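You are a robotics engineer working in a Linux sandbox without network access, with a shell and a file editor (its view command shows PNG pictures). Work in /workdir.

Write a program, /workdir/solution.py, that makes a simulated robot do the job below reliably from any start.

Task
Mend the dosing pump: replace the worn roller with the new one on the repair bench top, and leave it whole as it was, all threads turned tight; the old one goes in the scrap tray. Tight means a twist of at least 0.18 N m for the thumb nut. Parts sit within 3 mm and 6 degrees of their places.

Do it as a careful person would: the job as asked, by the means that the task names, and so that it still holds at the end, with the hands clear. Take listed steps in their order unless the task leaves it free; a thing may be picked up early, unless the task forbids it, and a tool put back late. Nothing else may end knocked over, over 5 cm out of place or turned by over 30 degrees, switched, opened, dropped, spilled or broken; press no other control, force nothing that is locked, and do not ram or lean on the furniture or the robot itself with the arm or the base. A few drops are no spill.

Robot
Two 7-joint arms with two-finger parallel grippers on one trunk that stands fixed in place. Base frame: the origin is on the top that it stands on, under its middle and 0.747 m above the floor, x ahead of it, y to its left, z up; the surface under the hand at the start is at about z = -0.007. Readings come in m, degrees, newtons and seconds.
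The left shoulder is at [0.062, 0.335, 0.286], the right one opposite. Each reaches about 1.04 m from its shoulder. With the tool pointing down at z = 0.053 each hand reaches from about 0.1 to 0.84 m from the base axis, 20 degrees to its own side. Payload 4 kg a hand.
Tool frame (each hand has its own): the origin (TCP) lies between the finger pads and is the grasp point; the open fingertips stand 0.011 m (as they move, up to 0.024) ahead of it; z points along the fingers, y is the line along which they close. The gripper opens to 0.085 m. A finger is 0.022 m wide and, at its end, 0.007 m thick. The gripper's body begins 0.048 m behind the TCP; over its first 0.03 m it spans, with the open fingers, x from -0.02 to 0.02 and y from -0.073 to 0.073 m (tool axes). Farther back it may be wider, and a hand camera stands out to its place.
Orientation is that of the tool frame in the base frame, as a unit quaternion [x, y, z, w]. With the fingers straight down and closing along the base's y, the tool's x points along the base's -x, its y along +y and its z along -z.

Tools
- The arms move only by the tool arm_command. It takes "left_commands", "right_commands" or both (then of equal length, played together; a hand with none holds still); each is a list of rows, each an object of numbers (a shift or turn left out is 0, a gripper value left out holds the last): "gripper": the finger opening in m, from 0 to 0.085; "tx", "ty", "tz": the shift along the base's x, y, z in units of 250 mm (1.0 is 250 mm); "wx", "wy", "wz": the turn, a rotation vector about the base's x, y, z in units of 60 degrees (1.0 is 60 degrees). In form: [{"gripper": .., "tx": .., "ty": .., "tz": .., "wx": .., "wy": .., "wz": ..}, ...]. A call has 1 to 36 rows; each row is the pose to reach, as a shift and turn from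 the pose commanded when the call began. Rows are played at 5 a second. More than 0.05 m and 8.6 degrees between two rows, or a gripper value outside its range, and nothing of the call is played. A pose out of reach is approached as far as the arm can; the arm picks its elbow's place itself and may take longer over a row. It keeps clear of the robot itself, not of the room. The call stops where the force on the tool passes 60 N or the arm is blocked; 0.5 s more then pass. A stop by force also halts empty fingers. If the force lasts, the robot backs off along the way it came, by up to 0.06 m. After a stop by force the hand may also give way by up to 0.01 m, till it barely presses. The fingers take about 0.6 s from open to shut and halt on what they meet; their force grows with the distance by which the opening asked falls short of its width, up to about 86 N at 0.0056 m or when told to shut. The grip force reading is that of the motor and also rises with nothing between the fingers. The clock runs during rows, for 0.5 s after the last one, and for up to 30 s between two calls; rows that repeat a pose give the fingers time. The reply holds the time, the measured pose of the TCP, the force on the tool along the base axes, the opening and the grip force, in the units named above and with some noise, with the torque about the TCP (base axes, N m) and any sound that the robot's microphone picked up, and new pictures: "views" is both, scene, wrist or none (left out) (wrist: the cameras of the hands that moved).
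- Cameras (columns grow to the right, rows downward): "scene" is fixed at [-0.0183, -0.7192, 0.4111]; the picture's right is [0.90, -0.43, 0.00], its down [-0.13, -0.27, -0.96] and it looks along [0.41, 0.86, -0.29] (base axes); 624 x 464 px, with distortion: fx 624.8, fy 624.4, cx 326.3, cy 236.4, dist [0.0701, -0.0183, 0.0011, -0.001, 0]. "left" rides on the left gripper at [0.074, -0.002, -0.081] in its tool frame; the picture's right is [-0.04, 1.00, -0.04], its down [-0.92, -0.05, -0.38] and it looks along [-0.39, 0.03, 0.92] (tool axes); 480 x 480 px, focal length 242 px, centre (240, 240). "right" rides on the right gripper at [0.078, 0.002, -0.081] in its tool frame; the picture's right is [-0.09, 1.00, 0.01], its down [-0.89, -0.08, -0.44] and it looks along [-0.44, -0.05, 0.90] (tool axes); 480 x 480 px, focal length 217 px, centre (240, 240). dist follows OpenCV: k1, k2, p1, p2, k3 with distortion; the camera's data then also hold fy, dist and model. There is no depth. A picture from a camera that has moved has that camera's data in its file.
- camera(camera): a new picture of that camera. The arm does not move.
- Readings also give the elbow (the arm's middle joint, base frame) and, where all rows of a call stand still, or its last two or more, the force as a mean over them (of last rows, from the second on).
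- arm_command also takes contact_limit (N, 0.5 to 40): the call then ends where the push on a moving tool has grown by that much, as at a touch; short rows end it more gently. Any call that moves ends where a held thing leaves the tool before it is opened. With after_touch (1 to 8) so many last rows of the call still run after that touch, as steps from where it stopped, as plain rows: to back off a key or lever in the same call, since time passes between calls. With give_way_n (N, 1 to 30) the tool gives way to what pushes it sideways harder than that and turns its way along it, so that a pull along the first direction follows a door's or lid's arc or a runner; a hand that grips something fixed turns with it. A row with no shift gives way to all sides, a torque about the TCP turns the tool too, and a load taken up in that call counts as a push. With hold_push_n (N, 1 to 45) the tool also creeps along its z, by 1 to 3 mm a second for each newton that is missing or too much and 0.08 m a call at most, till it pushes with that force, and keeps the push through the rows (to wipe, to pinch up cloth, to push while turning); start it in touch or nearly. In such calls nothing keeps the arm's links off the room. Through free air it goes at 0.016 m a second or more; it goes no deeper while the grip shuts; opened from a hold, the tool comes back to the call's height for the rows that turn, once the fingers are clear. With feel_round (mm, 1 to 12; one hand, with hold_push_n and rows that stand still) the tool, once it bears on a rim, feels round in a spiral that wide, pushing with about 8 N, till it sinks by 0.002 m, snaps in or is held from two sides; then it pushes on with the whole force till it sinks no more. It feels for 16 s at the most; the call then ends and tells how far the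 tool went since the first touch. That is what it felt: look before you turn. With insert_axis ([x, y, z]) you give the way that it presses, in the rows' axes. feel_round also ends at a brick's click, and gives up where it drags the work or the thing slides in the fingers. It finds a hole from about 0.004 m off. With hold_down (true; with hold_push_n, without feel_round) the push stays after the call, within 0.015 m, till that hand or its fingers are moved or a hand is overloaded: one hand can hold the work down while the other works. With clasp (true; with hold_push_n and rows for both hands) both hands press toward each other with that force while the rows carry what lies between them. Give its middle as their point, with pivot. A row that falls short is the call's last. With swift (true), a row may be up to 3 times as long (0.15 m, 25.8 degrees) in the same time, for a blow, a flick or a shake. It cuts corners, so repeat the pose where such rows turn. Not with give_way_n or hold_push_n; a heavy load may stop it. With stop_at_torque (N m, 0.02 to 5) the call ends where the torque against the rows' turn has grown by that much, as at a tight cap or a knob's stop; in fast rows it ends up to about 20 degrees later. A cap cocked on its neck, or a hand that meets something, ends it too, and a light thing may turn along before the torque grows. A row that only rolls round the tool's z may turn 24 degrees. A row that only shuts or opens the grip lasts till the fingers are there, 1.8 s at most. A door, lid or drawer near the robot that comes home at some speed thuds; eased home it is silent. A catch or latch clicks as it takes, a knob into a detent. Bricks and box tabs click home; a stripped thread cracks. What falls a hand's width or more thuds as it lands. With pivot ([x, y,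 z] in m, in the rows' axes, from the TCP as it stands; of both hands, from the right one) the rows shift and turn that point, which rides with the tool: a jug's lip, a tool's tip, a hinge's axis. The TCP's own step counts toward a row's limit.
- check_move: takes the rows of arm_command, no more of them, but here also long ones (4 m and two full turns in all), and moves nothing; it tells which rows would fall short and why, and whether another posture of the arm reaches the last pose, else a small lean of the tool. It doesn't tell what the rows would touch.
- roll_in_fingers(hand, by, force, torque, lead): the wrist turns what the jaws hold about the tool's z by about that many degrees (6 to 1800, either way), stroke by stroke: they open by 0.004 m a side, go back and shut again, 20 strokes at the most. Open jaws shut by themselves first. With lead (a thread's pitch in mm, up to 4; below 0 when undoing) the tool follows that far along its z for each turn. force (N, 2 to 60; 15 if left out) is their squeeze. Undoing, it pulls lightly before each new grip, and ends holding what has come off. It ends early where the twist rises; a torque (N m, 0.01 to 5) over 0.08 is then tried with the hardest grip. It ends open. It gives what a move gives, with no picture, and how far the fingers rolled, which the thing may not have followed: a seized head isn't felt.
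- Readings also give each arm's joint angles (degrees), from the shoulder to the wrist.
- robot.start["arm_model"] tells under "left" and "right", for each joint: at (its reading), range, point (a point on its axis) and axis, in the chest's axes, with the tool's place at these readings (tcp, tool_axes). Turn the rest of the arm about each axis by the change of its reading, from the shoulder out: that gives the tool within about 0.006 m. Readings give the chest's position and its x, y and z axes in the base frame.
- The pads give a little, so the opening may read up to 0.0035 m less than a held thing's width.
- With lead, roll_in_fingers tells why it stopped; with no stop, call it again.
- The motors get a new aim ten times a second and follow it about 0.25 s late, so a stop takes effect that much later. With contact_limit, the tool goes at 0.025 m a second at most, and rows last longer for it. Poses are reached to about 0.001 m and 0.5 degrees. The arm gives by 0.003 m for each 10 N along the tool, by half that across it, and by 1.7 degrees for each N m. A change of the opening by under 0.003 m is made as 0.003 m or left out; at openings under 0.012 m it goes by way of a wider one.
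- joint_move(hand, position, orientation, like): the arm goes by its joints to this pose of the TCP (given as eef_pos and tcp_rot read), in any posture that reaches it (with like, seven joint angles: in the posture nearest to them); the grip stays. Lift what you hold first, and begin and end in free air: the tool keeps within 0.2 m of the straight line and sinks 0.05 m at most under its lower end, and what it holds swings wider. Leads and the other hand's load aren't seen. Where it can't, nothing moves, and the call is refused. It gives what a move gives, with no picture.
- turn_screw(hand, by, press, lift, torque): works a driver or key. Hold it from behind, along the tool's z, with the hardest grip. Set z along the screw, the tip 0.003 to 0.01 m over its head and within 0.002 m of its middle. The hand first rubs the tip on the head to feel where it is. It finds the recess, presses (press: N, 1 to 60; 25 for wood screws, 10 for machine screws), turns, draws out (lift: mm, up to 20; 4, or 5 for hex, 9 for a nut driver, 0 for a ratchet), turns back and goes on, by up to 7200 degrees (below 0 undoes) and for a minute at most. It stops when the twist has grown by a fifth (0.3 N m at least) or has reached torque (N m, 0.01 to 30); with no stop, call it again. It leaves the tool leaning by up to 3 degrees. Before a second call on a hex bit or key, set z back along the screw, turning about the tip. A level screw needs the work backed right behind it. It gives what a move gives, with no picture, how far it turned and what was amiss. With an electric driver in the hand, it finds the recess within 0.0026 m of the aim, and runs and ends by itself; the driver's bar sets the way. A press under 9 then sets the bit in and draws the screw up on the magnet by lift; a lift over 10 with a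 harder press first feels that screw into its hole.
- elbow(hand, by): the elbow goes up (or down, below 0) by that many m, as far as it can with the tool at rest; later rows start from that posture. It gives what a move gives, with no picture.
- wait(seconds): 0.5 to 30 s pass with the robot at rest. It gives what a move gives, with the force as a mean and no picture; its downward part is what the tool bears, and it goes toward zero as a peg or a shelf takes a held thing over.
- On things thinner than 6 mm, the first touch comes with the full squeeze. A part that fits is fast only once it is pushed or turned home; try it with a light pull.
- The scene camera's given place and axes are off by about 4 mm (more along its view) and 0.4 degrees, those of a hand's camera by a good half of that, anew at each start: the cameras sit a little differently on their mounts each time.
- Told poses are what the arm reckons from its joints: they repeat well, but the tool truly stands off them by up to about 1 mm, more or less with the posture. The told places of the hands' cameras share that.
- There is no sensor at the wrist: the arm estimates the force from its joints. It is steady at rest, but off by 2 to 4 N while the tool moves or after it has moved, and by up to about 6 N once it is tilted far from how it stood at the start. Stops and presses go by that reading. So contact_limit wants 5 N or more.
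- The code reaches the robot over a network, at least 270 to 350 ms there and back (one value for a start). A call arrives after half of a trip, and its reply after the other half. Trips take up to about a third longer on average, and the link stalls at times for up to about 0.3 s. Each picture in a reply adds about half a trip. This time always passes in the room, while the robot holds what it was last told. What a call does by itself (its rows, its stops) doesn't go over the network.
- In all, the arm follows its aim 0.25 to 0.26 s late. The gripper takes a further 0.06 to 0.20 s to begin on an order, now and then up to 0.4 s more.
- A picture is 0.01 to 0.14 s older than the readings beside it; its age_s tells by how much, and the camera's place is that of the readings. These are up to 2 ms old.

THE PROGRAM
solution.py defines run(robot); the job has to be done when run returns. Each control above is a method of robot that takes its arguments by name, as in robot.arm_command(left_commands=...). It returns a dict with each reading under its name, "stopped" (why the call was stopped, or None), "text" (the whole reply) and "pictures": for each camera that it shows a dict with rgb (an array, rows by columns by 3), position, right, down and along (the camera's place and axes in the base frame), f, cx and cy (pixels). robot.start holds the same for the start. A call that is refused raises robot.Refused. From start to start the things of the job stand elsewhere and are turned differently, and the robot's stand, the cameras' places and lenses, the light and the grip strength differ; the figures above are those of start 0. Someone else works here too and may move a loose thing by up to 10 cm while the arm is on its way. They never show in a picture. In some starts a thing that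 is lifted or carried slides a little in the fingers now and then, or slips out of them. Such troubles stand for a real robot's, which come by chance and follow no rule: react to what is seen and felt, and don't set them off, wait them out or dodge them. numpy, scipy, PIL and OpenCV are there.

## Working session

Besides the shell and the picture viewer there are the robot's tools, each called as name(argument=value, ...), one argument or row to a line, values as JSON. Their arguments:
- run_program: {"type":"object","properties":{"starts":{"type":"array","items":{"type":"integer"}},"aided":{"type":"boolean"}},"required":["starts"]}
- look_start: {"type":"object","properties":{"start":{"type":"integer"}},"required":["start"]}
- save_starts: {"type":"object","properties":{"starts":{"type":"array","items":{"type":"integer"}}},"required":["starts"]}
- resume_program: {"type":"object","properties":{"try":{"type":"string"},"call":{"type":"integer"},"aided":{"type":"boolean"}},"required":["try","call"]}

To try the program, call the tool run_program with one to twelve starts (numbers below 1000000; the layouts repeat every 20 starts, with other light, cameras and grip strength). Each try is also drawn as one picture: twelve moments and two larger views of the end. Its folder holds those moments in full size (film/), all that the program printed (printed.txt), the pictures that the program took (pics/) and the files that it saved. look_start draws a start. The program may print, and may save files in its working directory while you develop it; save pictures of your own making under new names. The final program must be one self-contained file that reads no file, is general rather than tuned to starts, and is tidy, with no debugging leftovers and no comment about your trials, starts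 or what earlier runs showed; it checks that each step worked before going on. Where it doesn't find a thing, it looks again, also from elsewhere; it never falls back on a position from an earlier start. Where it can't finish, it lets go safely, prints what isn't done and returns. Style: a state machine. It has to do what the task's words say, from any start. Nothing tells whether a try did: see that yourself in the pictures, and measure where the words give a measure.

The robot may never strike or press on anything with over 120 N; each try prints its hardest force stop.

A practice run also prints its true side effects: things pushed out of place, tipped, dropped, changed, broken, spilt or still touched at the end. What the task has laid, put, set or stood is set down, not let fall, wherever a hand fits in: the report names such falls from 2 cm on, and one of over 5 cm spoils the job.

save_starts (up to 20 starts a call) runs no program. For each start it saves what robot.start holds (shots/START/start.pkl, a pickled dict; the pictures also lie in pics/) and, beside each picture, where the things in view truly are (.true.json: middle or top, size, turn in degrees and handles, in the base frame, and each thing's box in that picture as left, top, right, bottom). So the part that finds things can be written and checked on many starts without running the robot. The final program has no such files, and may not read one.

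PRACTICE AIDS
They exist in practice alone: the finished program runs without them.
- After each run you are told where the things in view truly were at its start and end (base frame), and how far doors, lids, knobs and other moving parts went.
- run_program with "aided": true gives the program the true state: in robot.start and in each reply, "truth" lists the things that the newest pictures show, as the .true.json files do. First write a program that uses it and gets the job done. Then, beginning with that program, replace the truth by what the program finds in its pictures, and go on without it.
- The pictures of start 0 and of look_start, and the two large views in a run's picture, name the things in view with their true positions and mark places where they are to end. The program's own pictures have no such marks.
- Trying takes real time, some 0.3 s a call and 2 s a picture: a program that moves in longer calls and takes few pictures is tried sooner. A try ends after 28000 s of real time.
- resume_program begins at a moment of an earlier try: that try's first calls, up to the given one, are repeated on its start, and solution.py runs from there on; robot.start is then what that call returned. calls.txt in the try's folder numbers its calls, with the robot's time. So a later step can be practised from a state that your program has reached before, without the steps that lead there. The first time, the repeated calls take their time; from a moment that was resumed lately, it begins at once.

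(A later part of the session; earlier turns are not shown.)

run_program(
  starts=[210,211,212,213,214,215,216,217,220,222,224,225],
)

```text
start 210: the program ran to its end; ended at 1466 s after 440 calls; force stops 0; side effects: none; picture: runs/056_start210/film.png
truly, at the start (base frame, m): roller middle [0.479, 0.155, 0.008], turned -40.0 degrees; roller middle [0.476, -0.037, 0.069], turned 160.0 degrees; roller middle [0.515, -0.051, 0.069], turned 160.0 degrees; rotor plate middle [0.501, -0.027, 0.089], turned 160.0 degrees; pump cover middle [0.496, -0.043, 0.09], turned 160.0 degrees; shaft cap middle [0.499, -0.032, 0.104], turned 160.0 degrees; thumb nut middle [0.479, -0.088, 0.09], turned 39.0 degrees; thumb nut middle [0.558, -0.022, 0.09], turned 109.0 degrees; thumb nut middle [0.461, 0.013, 0.09], turned 28.0 degrees; worn roller middle [0.508, -0.01, 0.069], turned 160.0 degrees; head scrap top [0.779, 0.063, 0.0], turned -165.0 degrees; leaflet middle [0.497, -0.274, 0.126], turned 156.0 degrees; pump body middle [0.5, -0.031, 0.051], turned 160.0 degrees
truly, at the end (base frame, m): roller middle [0.507, -0.01, 0.069], turned -126.0 degrees; roller middle [0.475, -0.037, 0.069], turned 161.0 degrees; roller middle [0.515, -0.051, 0.069], turned 161.0 degrees; rotor plate middle [0.501, -0.027, 0.089], turned 160.0 degrees; pump cover middle [0.495, -0.042, 0.09], turned 161.0 degrees; shaft cap middle [0.499, -0.033, 0.104], turned 159.0 degrees; thumb nut middle [0.479, -0.089, 0.089], turned -46.0 degrees; thumb nut middle [0.557, -0.022, 0.089], turned 19.0 degrees; thumb nut middle [0.46, 0.013, 0.089], turned -108.0 degrees; worn roller middle [0.788, 0.061, 0.012], turned -112.0 degrees; head scrap top [0.779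, 0.063, 0.0], turned -165.0 degrees; pump body middle [0.499, -0.031, 0.051], turned 161.0 degrees; leaflet middle [0.408, -0.592, 0.126], turned -19.0 degrees; brass piston middle [0.185, -0.848, 0.017], turned -7.0 degrees
PICK_UP: the fingers did not get the thumb nut
SET_DOWN: the thumb nut takes another grip to be stood up
The pump is mended and the worn roller is scrapped.

start 211: the program ran to its end; ended at 1450 s after 420 calls; force stops 0; side effects: none; picture: runs/056_start211/film.png
truly, at the start (base frame, m): roller middle [0.394, 0.055, 0.012], turned -15.0 degrees; roller middle [0.505, 0.081, 0.076], turned -172.0 degrees; roller middle [0.549, 0.086, 0.076], turned -172.0 degrees; rotor plate middle [0.525, 0.102, 0.097], turned -172.0 degrees; pump cover middle [0.527, 0.085, 0.098], turned -172.0 degrees; shaft cap middle [0.526, 0.096, 0.113], turned -172.0 degrees; thumb nut middle [0.534, 0.034, 0.098], turned 102.0 degrees; thumb nut middle [0.575, 0.134, 0.097], turned -172.0 degrees; thumb nut middle [0.468, 0.12, 0.097], turned -172.0 degrees; worn roller middle [0.522, 0.121, 0.076], turned -172.0 degrees; head scrap top [0.824, 0.059, 0.003], turned -156.0 degrees; leaflet middle [0.464, -0.196, 0.134], turned -165.0 degrees; pump body middle [0.525, 0.098, 0.057], turned -172.0 degrees
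truly, at the end (base frame, m): roller middle [0.519, 0.119, 0.076], turned -58.0 degrees; roller middle [0.501, 0.079, 0.076], turned -178.0 degrees; roller middle [0.544, 0.084, 0.076], turned -174.0 degrees; rotor plate middle [0.52, 0.101, 0.097], turned -174.0 degrees; pump cover middle [0.523, 0.082, 0.098], turned -174.0 degrees; shaft cap middle [0.521, 0.094, 0.113], turned -172.0 degrees; thumb nut middle [0.528, 0.032, 0.097], turned 136.0 degrees; thumb nut middle [0.572, 0.131, 0.097], turned -138.0 degrees; thumb nut middle [0.464, 0.12, 0.097], turned -154.0 degrees; worn roller middle [0.837, 0.056, 0.016], turned -110.0 degrees; head scrap top [0.825, 0.059, 0.003], turned -156.0 degrees; pump body middle [0.521, 0.096, 0.057], turned -174.0 degrees; leaflet middle [0.464, -0.196, 0.134], turned -165.0 degrees; brass piston middle [0.376, -0.794, 0.022], turned 6.0 degrees
The pump is mended and the worn roller is scrapped.

start 212: the program ran to its end; ended at 1422 s after 387 calls; force stops 0; side effects: none; picture: runs/056_start212/film.png
truly, at the start (base frame, m): roller middle [0.411, 0.154, 0.007], turned 13.0 degrees; roller middle [0.5, -0.051, 0.07], turned -173.0 degrees; roller middle [0.542, -0.046, 0.07], turned -173.0 degrees; rotor plate middle [0.519, -0.03, 0.089], turned -173.0 degrees; pump cover middle [0.521, -0.047, 0.091], turned -173.0 degrees; shaft cap middle [0.52, -0.036, 0.105], turned -173.0 degrees; thumb nut middle [0.527, -0.096, 0.09], turned -1.0 degrees; thumb nut middle [0.568, 0.001, 0.09], turned 68.0 degrees; thumb nut middle [0.464, -0.013, 0.091], turned 83.0 degrees; worn roller middle [0.516, -0.012, 0.07], turned -173.0 degrees; head scrap top [0.806, 0.035, -0.001], turned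 155.0 degrees; leaflet middle [0.556, -0.335, 0.123], turned 177.0 degrees; pump body middle [0.519, -0.035, 0.051], turned -173.0 degrees; leaflet middle [0.432, -0.607, 0.123], turned -7.0 degrees
truly, at the end (base frame, m): roller middle [0.517, -0.011, 0.07], turned -42.0 degrees; roller middle [0.5, -0.051, 0.07], turned -173.0 degrees; roller middle [0.542, -0.046, 0.07], turned -173.0 degrees; rotor plate middle [0.519, -0.03, 0.089], turned -173.0 degrees; pump cover middle [0.52, -0.047, 0.091], turned -173.0 degrees; shaft cap middle [0.519, -0.036, 0.105], turned -173.0 degrees; thumb nut middle [0.527, -0.096, 0.09], turned 122.0 degrees; thumb nut middle [0.568, 0.0, 0.09], turned -178.0 degrees; thumb nut middle [0.464, -0.013, 0.09], turned -164.0 degrees; worn roller middle [0.812, 0.032, 0.011], turned -112.0 degrees; head scrap top [0.806, 0.035, -0.001], turned 155.0 degrees; pump body middle [0.519, -0.035, 0.051], turned -173.0 degrees; leaflet middle [0.432, -0.607, 0.123], turned -7.0 degrees; brass piston middle [0.23, -0.852, 0.016], turned -5.0 degrees
The pump is mended and the worn roller is scrapped.

start 213: the program ran to its end; ended at 1346 s after 386 calls; force stops 0; side effects: none; picture: runs/056_start213/film.png
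truly, at the start (base frame, m): roller middle [0.285, 0.078, 0.006], turned 20.0 degrees; roller middle [0.477, 0.024, 0.071], turned 157.0 degrees; roller middle [0.518, 0.006, 0.071], turned 157.0 degrees; rotor plate middle [0.505, 0.033, 0.092], turned 157.0 degrees; pump cover middle [0.498, 0.016, 0.093], turned 157.0 degrees; shaft cap middle [0.503, 0.027, 0.108], turned 157.0 degrees; thumb nut middle [0.478, -0.031, 0.094], turned -77.0 degrees; thumb nut middle [0.566, 0.034, 0.092], turned 157.0 degrees; thumb nut middle [0.465, 0.078, 0.093], turned 59.0 degrees; worn roller middle [0.513, 0.051, 0.071], turned 157.0 degrees; head scrap top [0.767, -0.017, -0.003], turned -167.0 degrees; leaflet middle [0.439, -0.294, 0.121], turned 170.0 degrees; pump body middle [0.503, 0.028, 0.051], turned 157.0 degrees
truly, at the end (base frame, m): roller middle [0.512, 0.049, 0.071], turned -47.0 degrees; roller middle [0.476, 0.024, 0.071], turned 155.0 degrees; roller middle [0.516, 0.004, 0.071], turned 155.0 degrees; rotor plate middle [0.504, 0.031, 0.092], turned 154.0 degrees; pump cover middle [0.497, 0.015, 0.093], turned 155.0 degrees; shaft cap middle [0.501, 0.026, 0.108], turned 157.0 degrees; thumb nut middle [0.474, -0.031, 0.092], turned 26.0 degrees; thumb nut middle [0.564, 0.031, 0.092], turned -90.0 degrees; thumb nut middle [0.465, 0.078, 0.092], turned 163.0 degrees; worn roller middle [0.773, -0.02, 0.01], turned -117.0 degrees; head scrap top [0.768, -0.017, -0.003], turned -167.0 degrees; pump body middle [0.502, 0.027, 0.051], turned 155.0 degrees; leaflet middle [0.41, -0.587, 0.121], turned -3.0 degrees; brass piston middle [0.228, -0.834, 0.015], turned -3.0 degrees
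The pump is mended and the worn roller is scrapped.

start 214: the program ran to its end; ended at 1375 s after 388 calls; force stops 0; side effects: none; picture: runs/056_start214/film.png
truly, at the start (base frame, m): roller middle [0.371, -0.039, 0.012], turned 173.0 degrees; roller middle [0.474, -0.026, 0.082], turned -168.0 degrees; roller middle [0.521, -0.016, 0.082], turned -168.0 degrees; rotor plate middle [0.494, -0.001, 0.104], turned -168.0 degrees; pump cover middle [0.498, -0.02, 0.106], turned -168.0 degrees; shaft cap middle [0.495, -0.007, 0.122], turned -168.0 degrees; thumb nut middle [0.509, -0.074, 0.107], turned 115.0 degrees; thumb nut middle [0.546, 0.038, 0.107], turned 84.0 degrees; thumb nut middle [0.43, 0.014, 0.105], turned -168.0 degrees; worn roller middle [0.489, 0.02, 0.082], turned -168.0 degrees; head scrap top [0.718, 0.087, 0.002], turned 167.0 degrees; leaflet middle [0.474, -0.3, 0.124], turned -177.0 degrees; pump body middle [0.495, -0.006, 0.061], turned -168.0 degrees
truly, at the end (base frame, m): roller middle [0.489, 0.02, 0.082], turned 115.0 degrees; roller middle [0.473, -0.025, 0.082], turned -169.0 degrees; roller middle [0.52, -0.016, 0.082], turned -169.0 degrees; rotor plate middle [0.493, 0.0, 0.104], turned -169.0 degrees; pump cover middle [0.496, -0.018, 0.106], turned -169.0 degrees; shaft cap middle [0.494, -0.007, 0.122], turned -170.0 degrees; thumb nut middle [0.507, -0.073, 0.105], turned 24.0 degrees; thumb nut middle [0.545, 0.038, 0.105], turned -11.0 degrees; thumb nut middle [0.43, 0.015, 0.105], turned 98.0 degrees; worn roller middle [0.73, 0.084, 0.016], turned -111.0 degrees; head scrap top [0.719, 0.086, 0.002], turned 167.0 degrees; pump body middle [0.494, -0.005, 0.061], turned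 -169.0 degrees; leaflet middle [0.488, -0.631, 0.124], turned 11.0 degrees; brass piston middle [0.208, -0.858, 0.02], turned -5.0 degrees
The pump is mended and the worn roller is scrapped.

start 215: the program ran to its end; ended at 1496 s after 463 calls; force stops 0; side effects: none; picture: runs/056_start215/film.png
truly, at the start (base frame, m): roller middle [0.583, 0.043, 0.01], turned -61.0 degrees; roller middle [0.519, -0.083, 0.077], turned -3.0 degrees; roller middle [0.474, -0.081, 0.077], turned -3.0 degrees; rotor plate middle [0.495, -0.101, 0.098], turned -3.0 degrees; pump cover middle [0.496, -0.083, 0.1], turned -3.0 degrees; shaft cap middle [0.496, -0.095, 0.114], turned -3.0 degrees; thumb nut middle [0.499, -0.03, 0.099], turned -3.0 degrees; thumb nut middle [0.438, -0.124, 0.099], turned -3.0 degrees; thumb nut middle [0.55, -0.13, 0.099], turned -3.0 degrees; worn roller middle [0.494, -0.121, 0.077], turned -3.0 degrees; head scrap top [0.219, -0.042, 0.0], turned 27.0 degrees; pump body middle [0.496, -0.096, 0.056], turned -3.0 degrees; leaflet middle [0.472, 0.219, 0.123], turned -1.0 degrees
truly, at the end (base frame, m): roller middle [0.496, -0.124, 0.077], turned -26.0 degrees; roller middle [0.522, -0.086, 0.077], turned -4.0 degrees; roller middle [0.476, -0.083, 0.077], turned -4.0 degrees; rotor plate middle [0.498, -0.104, 0.098], turned -4.0 degrees; pump cover middle [0.5, -0.085, 0.1], turned -4.0 degrees; shaft cap middle [0.498, -0.098, 0.114], turned -5.0 degrees; thumb nut middle [0.503, -0.033, 0.099], turned -58.0 degrees; thumb nut middle [0.44, -0.126, 0.099], turned -65.0 degrees; thumb nut middle [0.552, -0.134, 0.099], turned 42.0 degrees; worn roller middle [0.214, -0.051, 0.014], turned -28.0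 degrees; head scrap top [0.219, -0.042, 0.0], turned 27.0 degrees; pump body middle [0.498, -0.099, 0.056], turned -4.0 degrees; scrap tray middle [0.219, -0.042, 0.011], turned 27.0 degrees
PICK_UP: the fingers did not get the thumb nut
SET_DOWN: the thumb nut takes another grip to be stood up
The pump is mended and the worn roller is scrapped.

start 216: the program ran to its end; ended at 1336 s after 382 calls; force stops 0; side effects: none; picture: runs/056_start216/film.png
truly, at the start (base frame, m): roller middle [0.577, 0.109, 0.003], turned 142.0 degrees; roller middle [0.436, -0.085, 0.066], turned 6.0 degrees; roller middle [0.393, -0.089, 0.066], turned 6.0 degrees; rotor plate middle [0.416, -0.106, 0.086], turned 6.0 degrees; pump cover middle [0.414, -0.088, 0.088], turned 6.0 degrees; shaft cap middle [0.416, -0.099, 0.102], turned 6.0 degrees; thumb nut middle [0.409, -0.039, 0.088], turned -141.0 degrees; thumb nut middle [0.366, -0.136, 0.087], turned 6.0 degrees; thumb nut middle [0.472, -0.124, 0.087], turned 6.0 degrees; worn roller middle [0.418, -0.124, 0.066], turned 6.0 degrees; head scrap top [0.203, -0.098, -0.005], turned -24.0 degrees; leaflet middle [0.306, 0.13, 0.118], turned -1.0 degrees; pump body middle [0.416, -0.101, 0.047], turned 6.0 degrees; scrap tray middle [0.203, -0.098, 0.005], turned -24.0 degrees
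truly, at the end (base frame, m): roller middle [0.414, -0.123, 0.066], turned -123.0 degrees; roller middle [0.434, -0.086, 0.066], turned 1.0 degrees; roller middle [0.391, -0.087, 0.066], turned 1.0 degrees; rotor plate middle [0.414, -0.105, 0.086], turned 1.0 degrees; pump cover middle [0.413, -0.087, 0.088], turned 1.0 degrees; shaft cap middle [0.413, -0.099, 0.102], turned 1.0 degrees; thumb nut middle [0.412, -0.038, 0.087], turned -59.0 degrees; thumb nut middle [0.361, -0.131, 0.087], turned 80.0 degrees; thumb nut middle [0.467, -0.128, 0.087], turned 92.0 degrees; worn roller middle [0.195, -0.104, 0.007], turned -46.0 degrees; head scrap top [0.203, -0.098, -0.005], turned -24.0 degrees; pump body middle [0.413, -0.101, 0.047], turned 1.0 degrees; leaflet middle [0.306, 0.13, 0.118], turned -1.0 degrees; leaflet middle [0.421, 0.533, 0.118], turned -172.0 degrees; scrap tray middle [0.203, -0.098, 0.005], turned -24.0 degrees
The pump is mended and the worn roller is scrapped.

start 217: the program ran to its end; ended at 1336 s after 392 calls; force stops 0; side effects: none; picture: runs/056_start217/film.png
truly, at the start (base frame, m): roller middle [0.554, -0.136, 0.005], turned 47.0 degrees; roller middle [0.527, 0.008, 0.075], turned 6.0 degrees; roller middle [0.48, 0.003, 0.075], turned 6.0 degrees; rotor plate middle [0.505, -0.015, 0.097], turned 6.0 degrees; pump cover middle [0.503, 0.004, 0.099], turned 6.0 degrees; shaft cap middle [0.505, -0.008, 0.114], turned 6.0 degrees; thumb nut middle [0.497, 0.059, 0.098], turned 6.0 degrees; thumb nut middle [0.45, -0.048, 0.099], turned 92.0 degrees; thumb nut middle [0.566, -0.036, 0.098], turned 6.0 degrees; worn roller middle [0.508, -0.036, 0.075], turned 6.0 degrees; head scrap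 top [0.199, -0.098, -0.004], turned -33.0 degrees; pump body middle [0.505, -0.01, 0.054], turned 6.0 degrees; scrap tray middle [0.199, -0.098, 0.007], turned -33.0 degrees; leaflet middle [0.572, 0.305, 0.116], turned -5.0 degrees
truly, at the end (base frame, m): roller middle [0.514, -0.033, 0.075], turned 163.0 degrees; roller middle [0.535, 0.008, 0.075], turned 3.0 degrees; roller middle [0.488, 0.005, 0.075], turned 3.0 degrees; rotor plate middle [0.514, -0.013, 0.097], turned 3.0 degrees; pump cover middle [0.513, 0.006, 0.099], turned 3.0 degrees; shaft cap middle [0.513, -0.006, 0.114], turned 3.0 degrees; thumb nut middle [0.509, 0.061, 0.098], turned 106.0 degrees; thumb nut middle [0.456, -0.043, 0.098], turned -175.0 degrees; thumb nut middle [0.573, -0.037, 0.098], turned 103.0 degrees; worn roller middle [0.194, -0.106, 0.009], turned -30.0 degrees; head scrap top [0.199, -0.098, -0.004], turned -33.0 degrees; pump body middle [0.513, -0.008, 0.054], turned 3.0 degrees; scrap tray middle [0.199, -0.098, 0.007], turned -33.0 degrees; leaflet middle [0.498, 0.595, 0.116], turned -177.0 degrees
The pump is mended and the worn roller is scrapped.

start 220: the program ran to its end; ended at 1373 s after 394 calls; force stops 0; side effects: none; picture: runs/056_start220/film.png
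truly, at the start (base frame, m): roller middle [0.412, -0.19, 0.006], turned -104.0 degrees; roller middle [0.304, -0.146, 0.071], turned -84.0 degrees; roller middle [0.299, -0.102, 0.071], turned -84.0 degrees; rotor plate middle [0.282, -0.126, 0.092], turned -84.0 degrees; pump cover middle [0.3, -0.124, 0.093], turned -84.0 degrees; shaft cap middle [0.289, -0.126, 0.108], turned -84.0 degrees; thumb nut middle [0.351, -0.119, 0.092], turned -84.0 degrees; thumb nut middle [0.251, -0.075, 0.094], turned -58.0 degrees; thumb nut middle [0.263, -0.183, 0.092], turned -84.0 degrees; worn roller middle [0.263, -0.128, 0.071], turned -84.0 degrees; head scrap top [0.358, 0.172, -0.003], turned -97.0 degrees; leaflet middle [0.602, -0.06, 0.124], turned -88.0 degrees; scrap tray middle [0.358, 0.172, 0.008], turned -97.0 degrees; pump body middle [0.287, -0.126, 0.052], turned -84.0 degrees
truly, at the end (base frame, m): roller middle [0.264, -0.13, 0.071], turned -122.0 degrees; roller middle [0.304, -0.148, 0.071], turned -85.0 degrees; roller middle [0.3, -0.104, 0.071], turned -85.0 degrees; rotor plate middle [0.283, -0.128, 0.092], turned -85.0 degrees; pump cover middle [0.301, -0.126, 0.093], turned -85.0 degrees; shaft cap middle [0.29, -0.127, 0.108], turned -89.0 degrees; thumb nut middle [0.352, -0.122, 0.092], turned 8.0 degrees; thumb nut middle [0.253, -0.076, 0.092], turned 33.0 degrees; thumb nut middle [0.263, -0.185, 0.092], turned -8.0 degrees; worn roller middle [0.363, 0.177, 0.01], turned -30.0 degrees; head scrap top [0.359, 0.172, -0.003], turned -97.0 degrees; pump body middle [0.288, -0.128, 0.052], turned -85.0 degrees; leaflet middle [0.602, -0.06, 0.124], turned -88.0 degrees; scrap tray middle [0.359, 0.172, 0.008], turned -97.0 degrees
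The pump is mended and the worn roller is scrapped.

start 222: the program ran to its end; ended at 1394 s after 422 calls; force stops 0; side effects: none; picture: runs/056_start222/film.png
truly, at the start (base frame, m): roller middle [0.16, 0.061, 0.008], turned -162.0 degrees; roller middle [0.382, -0.039, 0.078], turned 160.0 degrees; roller middle [0.427, -0.055, 0.078], turned 160.0 degrees; rotor plate middle [0.411, -0.028, 0.1], turned 160.0 degrees; pump cover middle [0.405, -0.046, 0.101], turned 160.0 degrees; shaft cap middle [0.409, -0.034, 0.117], turned 160.0 degrees; thumb nut middle [0.386, -0.098, 0.1], turned 160.0 degrees; thumb nut middle [0.476, -0.022, 0.1], turned 160.0 degrees; thumb nut middle [0.366, 0.018, 0.102], turned -27.0 degrees; worn roller middle [0.418, -0.008, 0.078], turned 160.0 degrees; head scrap top [0.656, -0.007, -0.002], turned -139.0 degrees; leaflet middle [0.406, -0.31, 0.129], turned 176.0 degrees; pump body middle [0.41, -0.033, 0.056], turned 160.0 degrees; scrap tray middle [0.656, -0.007, 0.008], turned -139.0 degrees
truly, at the end (base frame, m): roller middle [0.418, -0.01, 0.078], turned 122.0 degrees; roller middle [0.38, -0.039, 0.078], turned 157.0 degrees; roller middle [0.423, -0.057, 0.078], turned 157.0 degrees; rotor plate middle [0.41, -0.03, 0.1], turned 156.0 degrees; pump cover middle [0.401, -0.048, 0.101], turned 157.0 degrees; shaft cap middle [0.407, -0.036, 0.117], turned 157.0 degrees; thumb nut middle [0.381, -0.098, 0.1], turned 48.0 degrees; thumb nut middle [0.474, -0.028, 0.1], turned 41.0 degrees; thumb nut middle [0.367, 0.019, 0.1], turned -160.0 degrees; worn roller middle [0.666, -0.012, 0.012], turned -120.0 degrees; head scrap top [0.657, -0.007, -0.002], turned -139.0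 degrees; pump body middle [0.408, -0.034, 0.056], turned 157.0 degrees; leaflet middle [0.372, -0.64, 0.129], turned 11.0 degrees; brass piston middle [0.158, -0.859, 0.018], turned -3.0 degrees
PICK_UP: the fingers did not get the new roller
The pump is mended and the worn roller is scrapped.

start 224: the program ran to its end; ended at 1434 s after 408 calls; force stops 0; side effects: none; picture: runs/056_start224/film.png
truly, at the start (base frame, m): roller middle [0.085, -0.101, 0.007], turned 113.0 degrees; roller middle [0.323, -0.126, 0.078], turned -94.0 degrees; roller middle [0.326, -0.078, 0.078], turned -94.0 degrees; rotor plate middle [0.304, -0.101, 0.1], turned -94.0 degrees; pump cover middle [0.324, -0.102, 0.102], turned -94.0 degrees; shaft cap middle [0.311, -0.101, 0.118], turned -94.0 degrees; thumb nut middle [0.379, -0.106, 0.102], turned -177.0 degrees; thumb nut middle [0.281, -0.039, 0.103], turned 166.0 degrees; thumb nut middle [0.272, -0.158, 0.101], turned 51.0 degrees; worn roller middle [0.283, -0.099, 0.078], turned -94.0 degrees; head scrap top [0.195, 0.139, -0.003], turned -56.0 degrees; leaflet middle [0.578, -0.005, 0.121], turned -89.0 degrees; pump body middle [0.309, -0.101, 0.056], turned -94.0 degrees; scrap tray middle [0.195, 0.139, 0.008], turned -56.0 degrees
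truly, at the end (base frame, m): roller middle [0.284, -0.105, 0.078], turned 69.0 degrees; roller middle [0.323, -0.131, 0.078], turned -94.0 degrees; roller middle [0.327, -0.083, 0.078], turned -95.0 degrees; rotor plate middle [0.304, -0.106, 0.1], turned -94.0 degrees; pump cover middle [0.324, -0.107, 0.102], turned -94.0 degrees; shaft cap middle [0.311, -0.107, 0.118], turned -94.0 degrees; thumb nut middle [0.38, -0.112, 0.101], turned 179.0 degrees; thumb nut middle [0.281, -0.045, 0.101], turned 179.0 degrees; thumb nut middle [0.272, -0.163, 0.101], turned 34.0 degrees; worn roller middle [0.199, 0.147, 0.011], turned -17.0 degrees; head scrap top [0.195, 0.139, -0.003], turned -56.0 degrees; pump body middle [0.309, -0.106, 0.056], turned -94.0 degrees; leaflet middle [0.578, -0.005, 0.121], turned -89.0 degrees
The pump is mended and the worn roller is scrapped.

start 225: the program ran to its end; ended at 1379 s after 383 calls; force stops 0; side effects: none; picture: runs/056_start225/film.png
truly, at the start (base frame, m): roller middle [0.467, -0.093, 0.012], turned 169.0 degrees; roller middle [0.517, 0.037, 0.082], turned -167.0 degrees; roller middle [0.563, 0.048, 0.082], turned -167.0 degrees; rotor plate middle [0.536, 0.063, 0.105], turned -167.0 degrees; pump cover middle [0.54, 0.043, 0.106], turned -167.0 degrees; shaft cap middle [0.537, 0.056, 0.122], turned -167.0 degrees; thumb nut middle [0.552, -0.01, 0.106], turned -110.0 degrees; thumb nut middle [0.587, 0.102, 0.107], turned 72.0 degrees; thumb nut middle [0.472, 0.076, 0.105], turned -167.0 degrees; worn roller middle [0.531, 0.083, 0.082], turned -167.0 degrees; head scrap top [0.733, 0.086, 0.002], turned -164.0 degrees; leaflet middle [0.471, -0.252, 0.141], turned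 177.0 degrees; pump body middle [0.537, 0.057, 0.061], turned -167.0 degrees
truly, at the end (base frame, m): roller middle [0.533, 0.083, 0.082], turned 136.0 degrees; roller middle [0.517, 0.038, 0.082], turned -169.0 degrees; roller middle [0.564, 0.047, 0.082], turned -169.0 degrees; rotor plate middle [0.537, 0.062, 0.105], turned -169.0 degrees; pump cover middle [0.54, 0.044, 0.106], turned -169.0 degrees; shaft cap middle [0.538, 0.056, 0.122], turned -169.0 degrees; thumb nut middle [0.551, -0.011, 0.105], turned -5.0 degrees; thumb nut middle [0.589, 0.1, 0.105], turned 176.0 degrees; thumb nut middle [0.474, 0.078, 0.105], turned -79.0 degrees; worn roller middle [0.743, 0.08, 0.016], turned -122.0 degrees; head scrap top [0.735, 0.085, 0.002], turned -164.0 degrees; pump body middle [0.537, 0.057, 0.061], turned -169.0 degrees
The pump is mended and the worn roller is scrapped.
```

```bash
cd /workdir && md5sum solution.py /tmp/solution_final2.py && wc -l solution.py && python3 -m py_compile solution.py && echo compiled && ls runs | tail -14 && grep -n "open(\|truth\|pickle\|imwrite" solution.py | head
```

```text
121b850a2ad95ac2e2bf9616a01aa33c  solution.py
121b850a2ad95ac2e2bf9616a01aa33c  /tmp/solution_final2.py
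1697 solution.py
compiled
054_start218
054_start219
056_start210
056_start211
056_start212
056_start213
056_start214
056_start215
056_start216
056_start217
056_start220
056_start222
056_start224
056_start225
```

View /workdir/runs/056_start210/film.png

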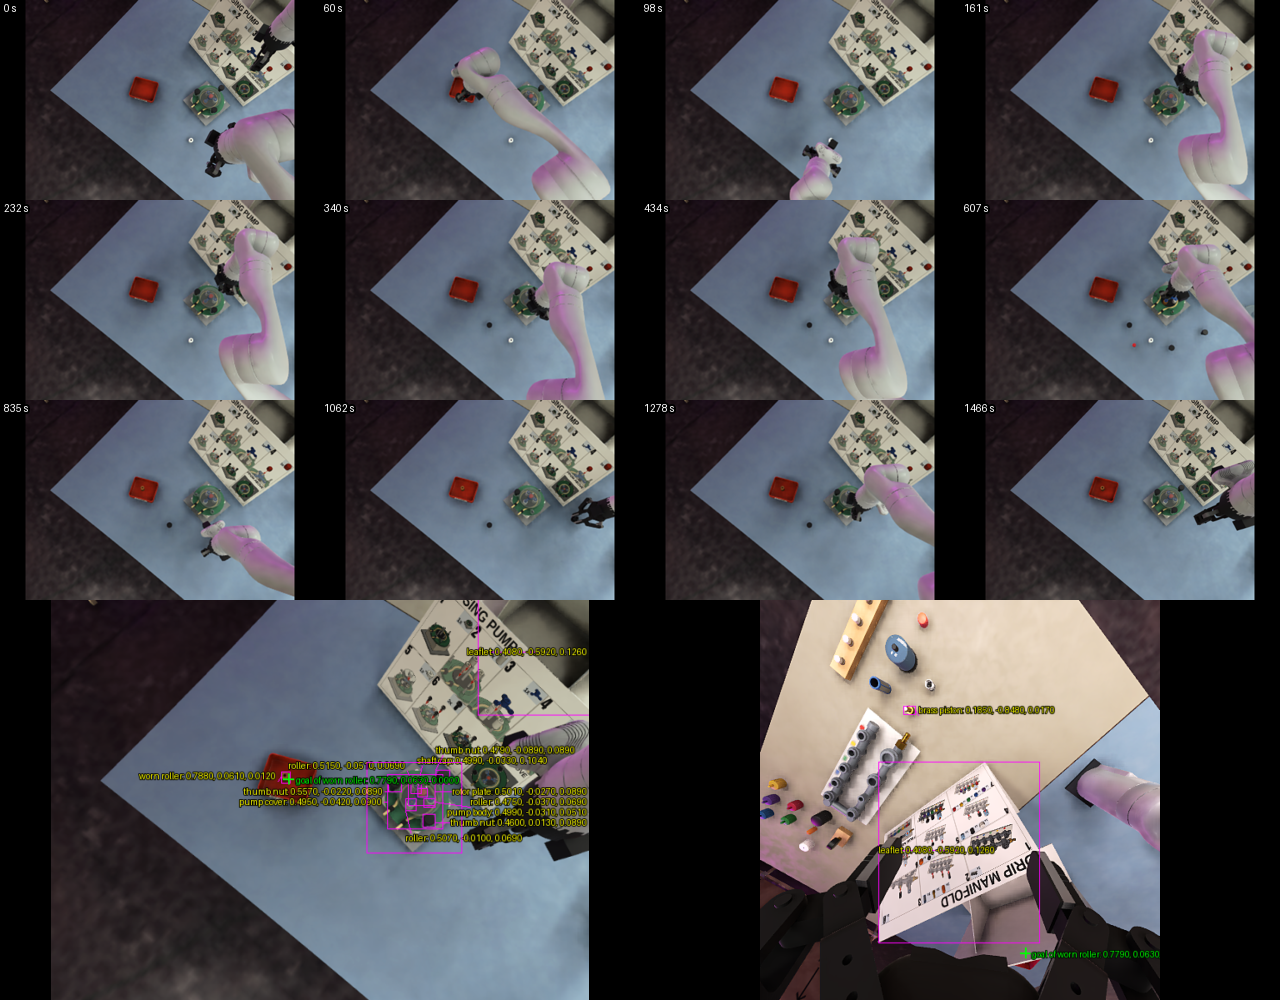

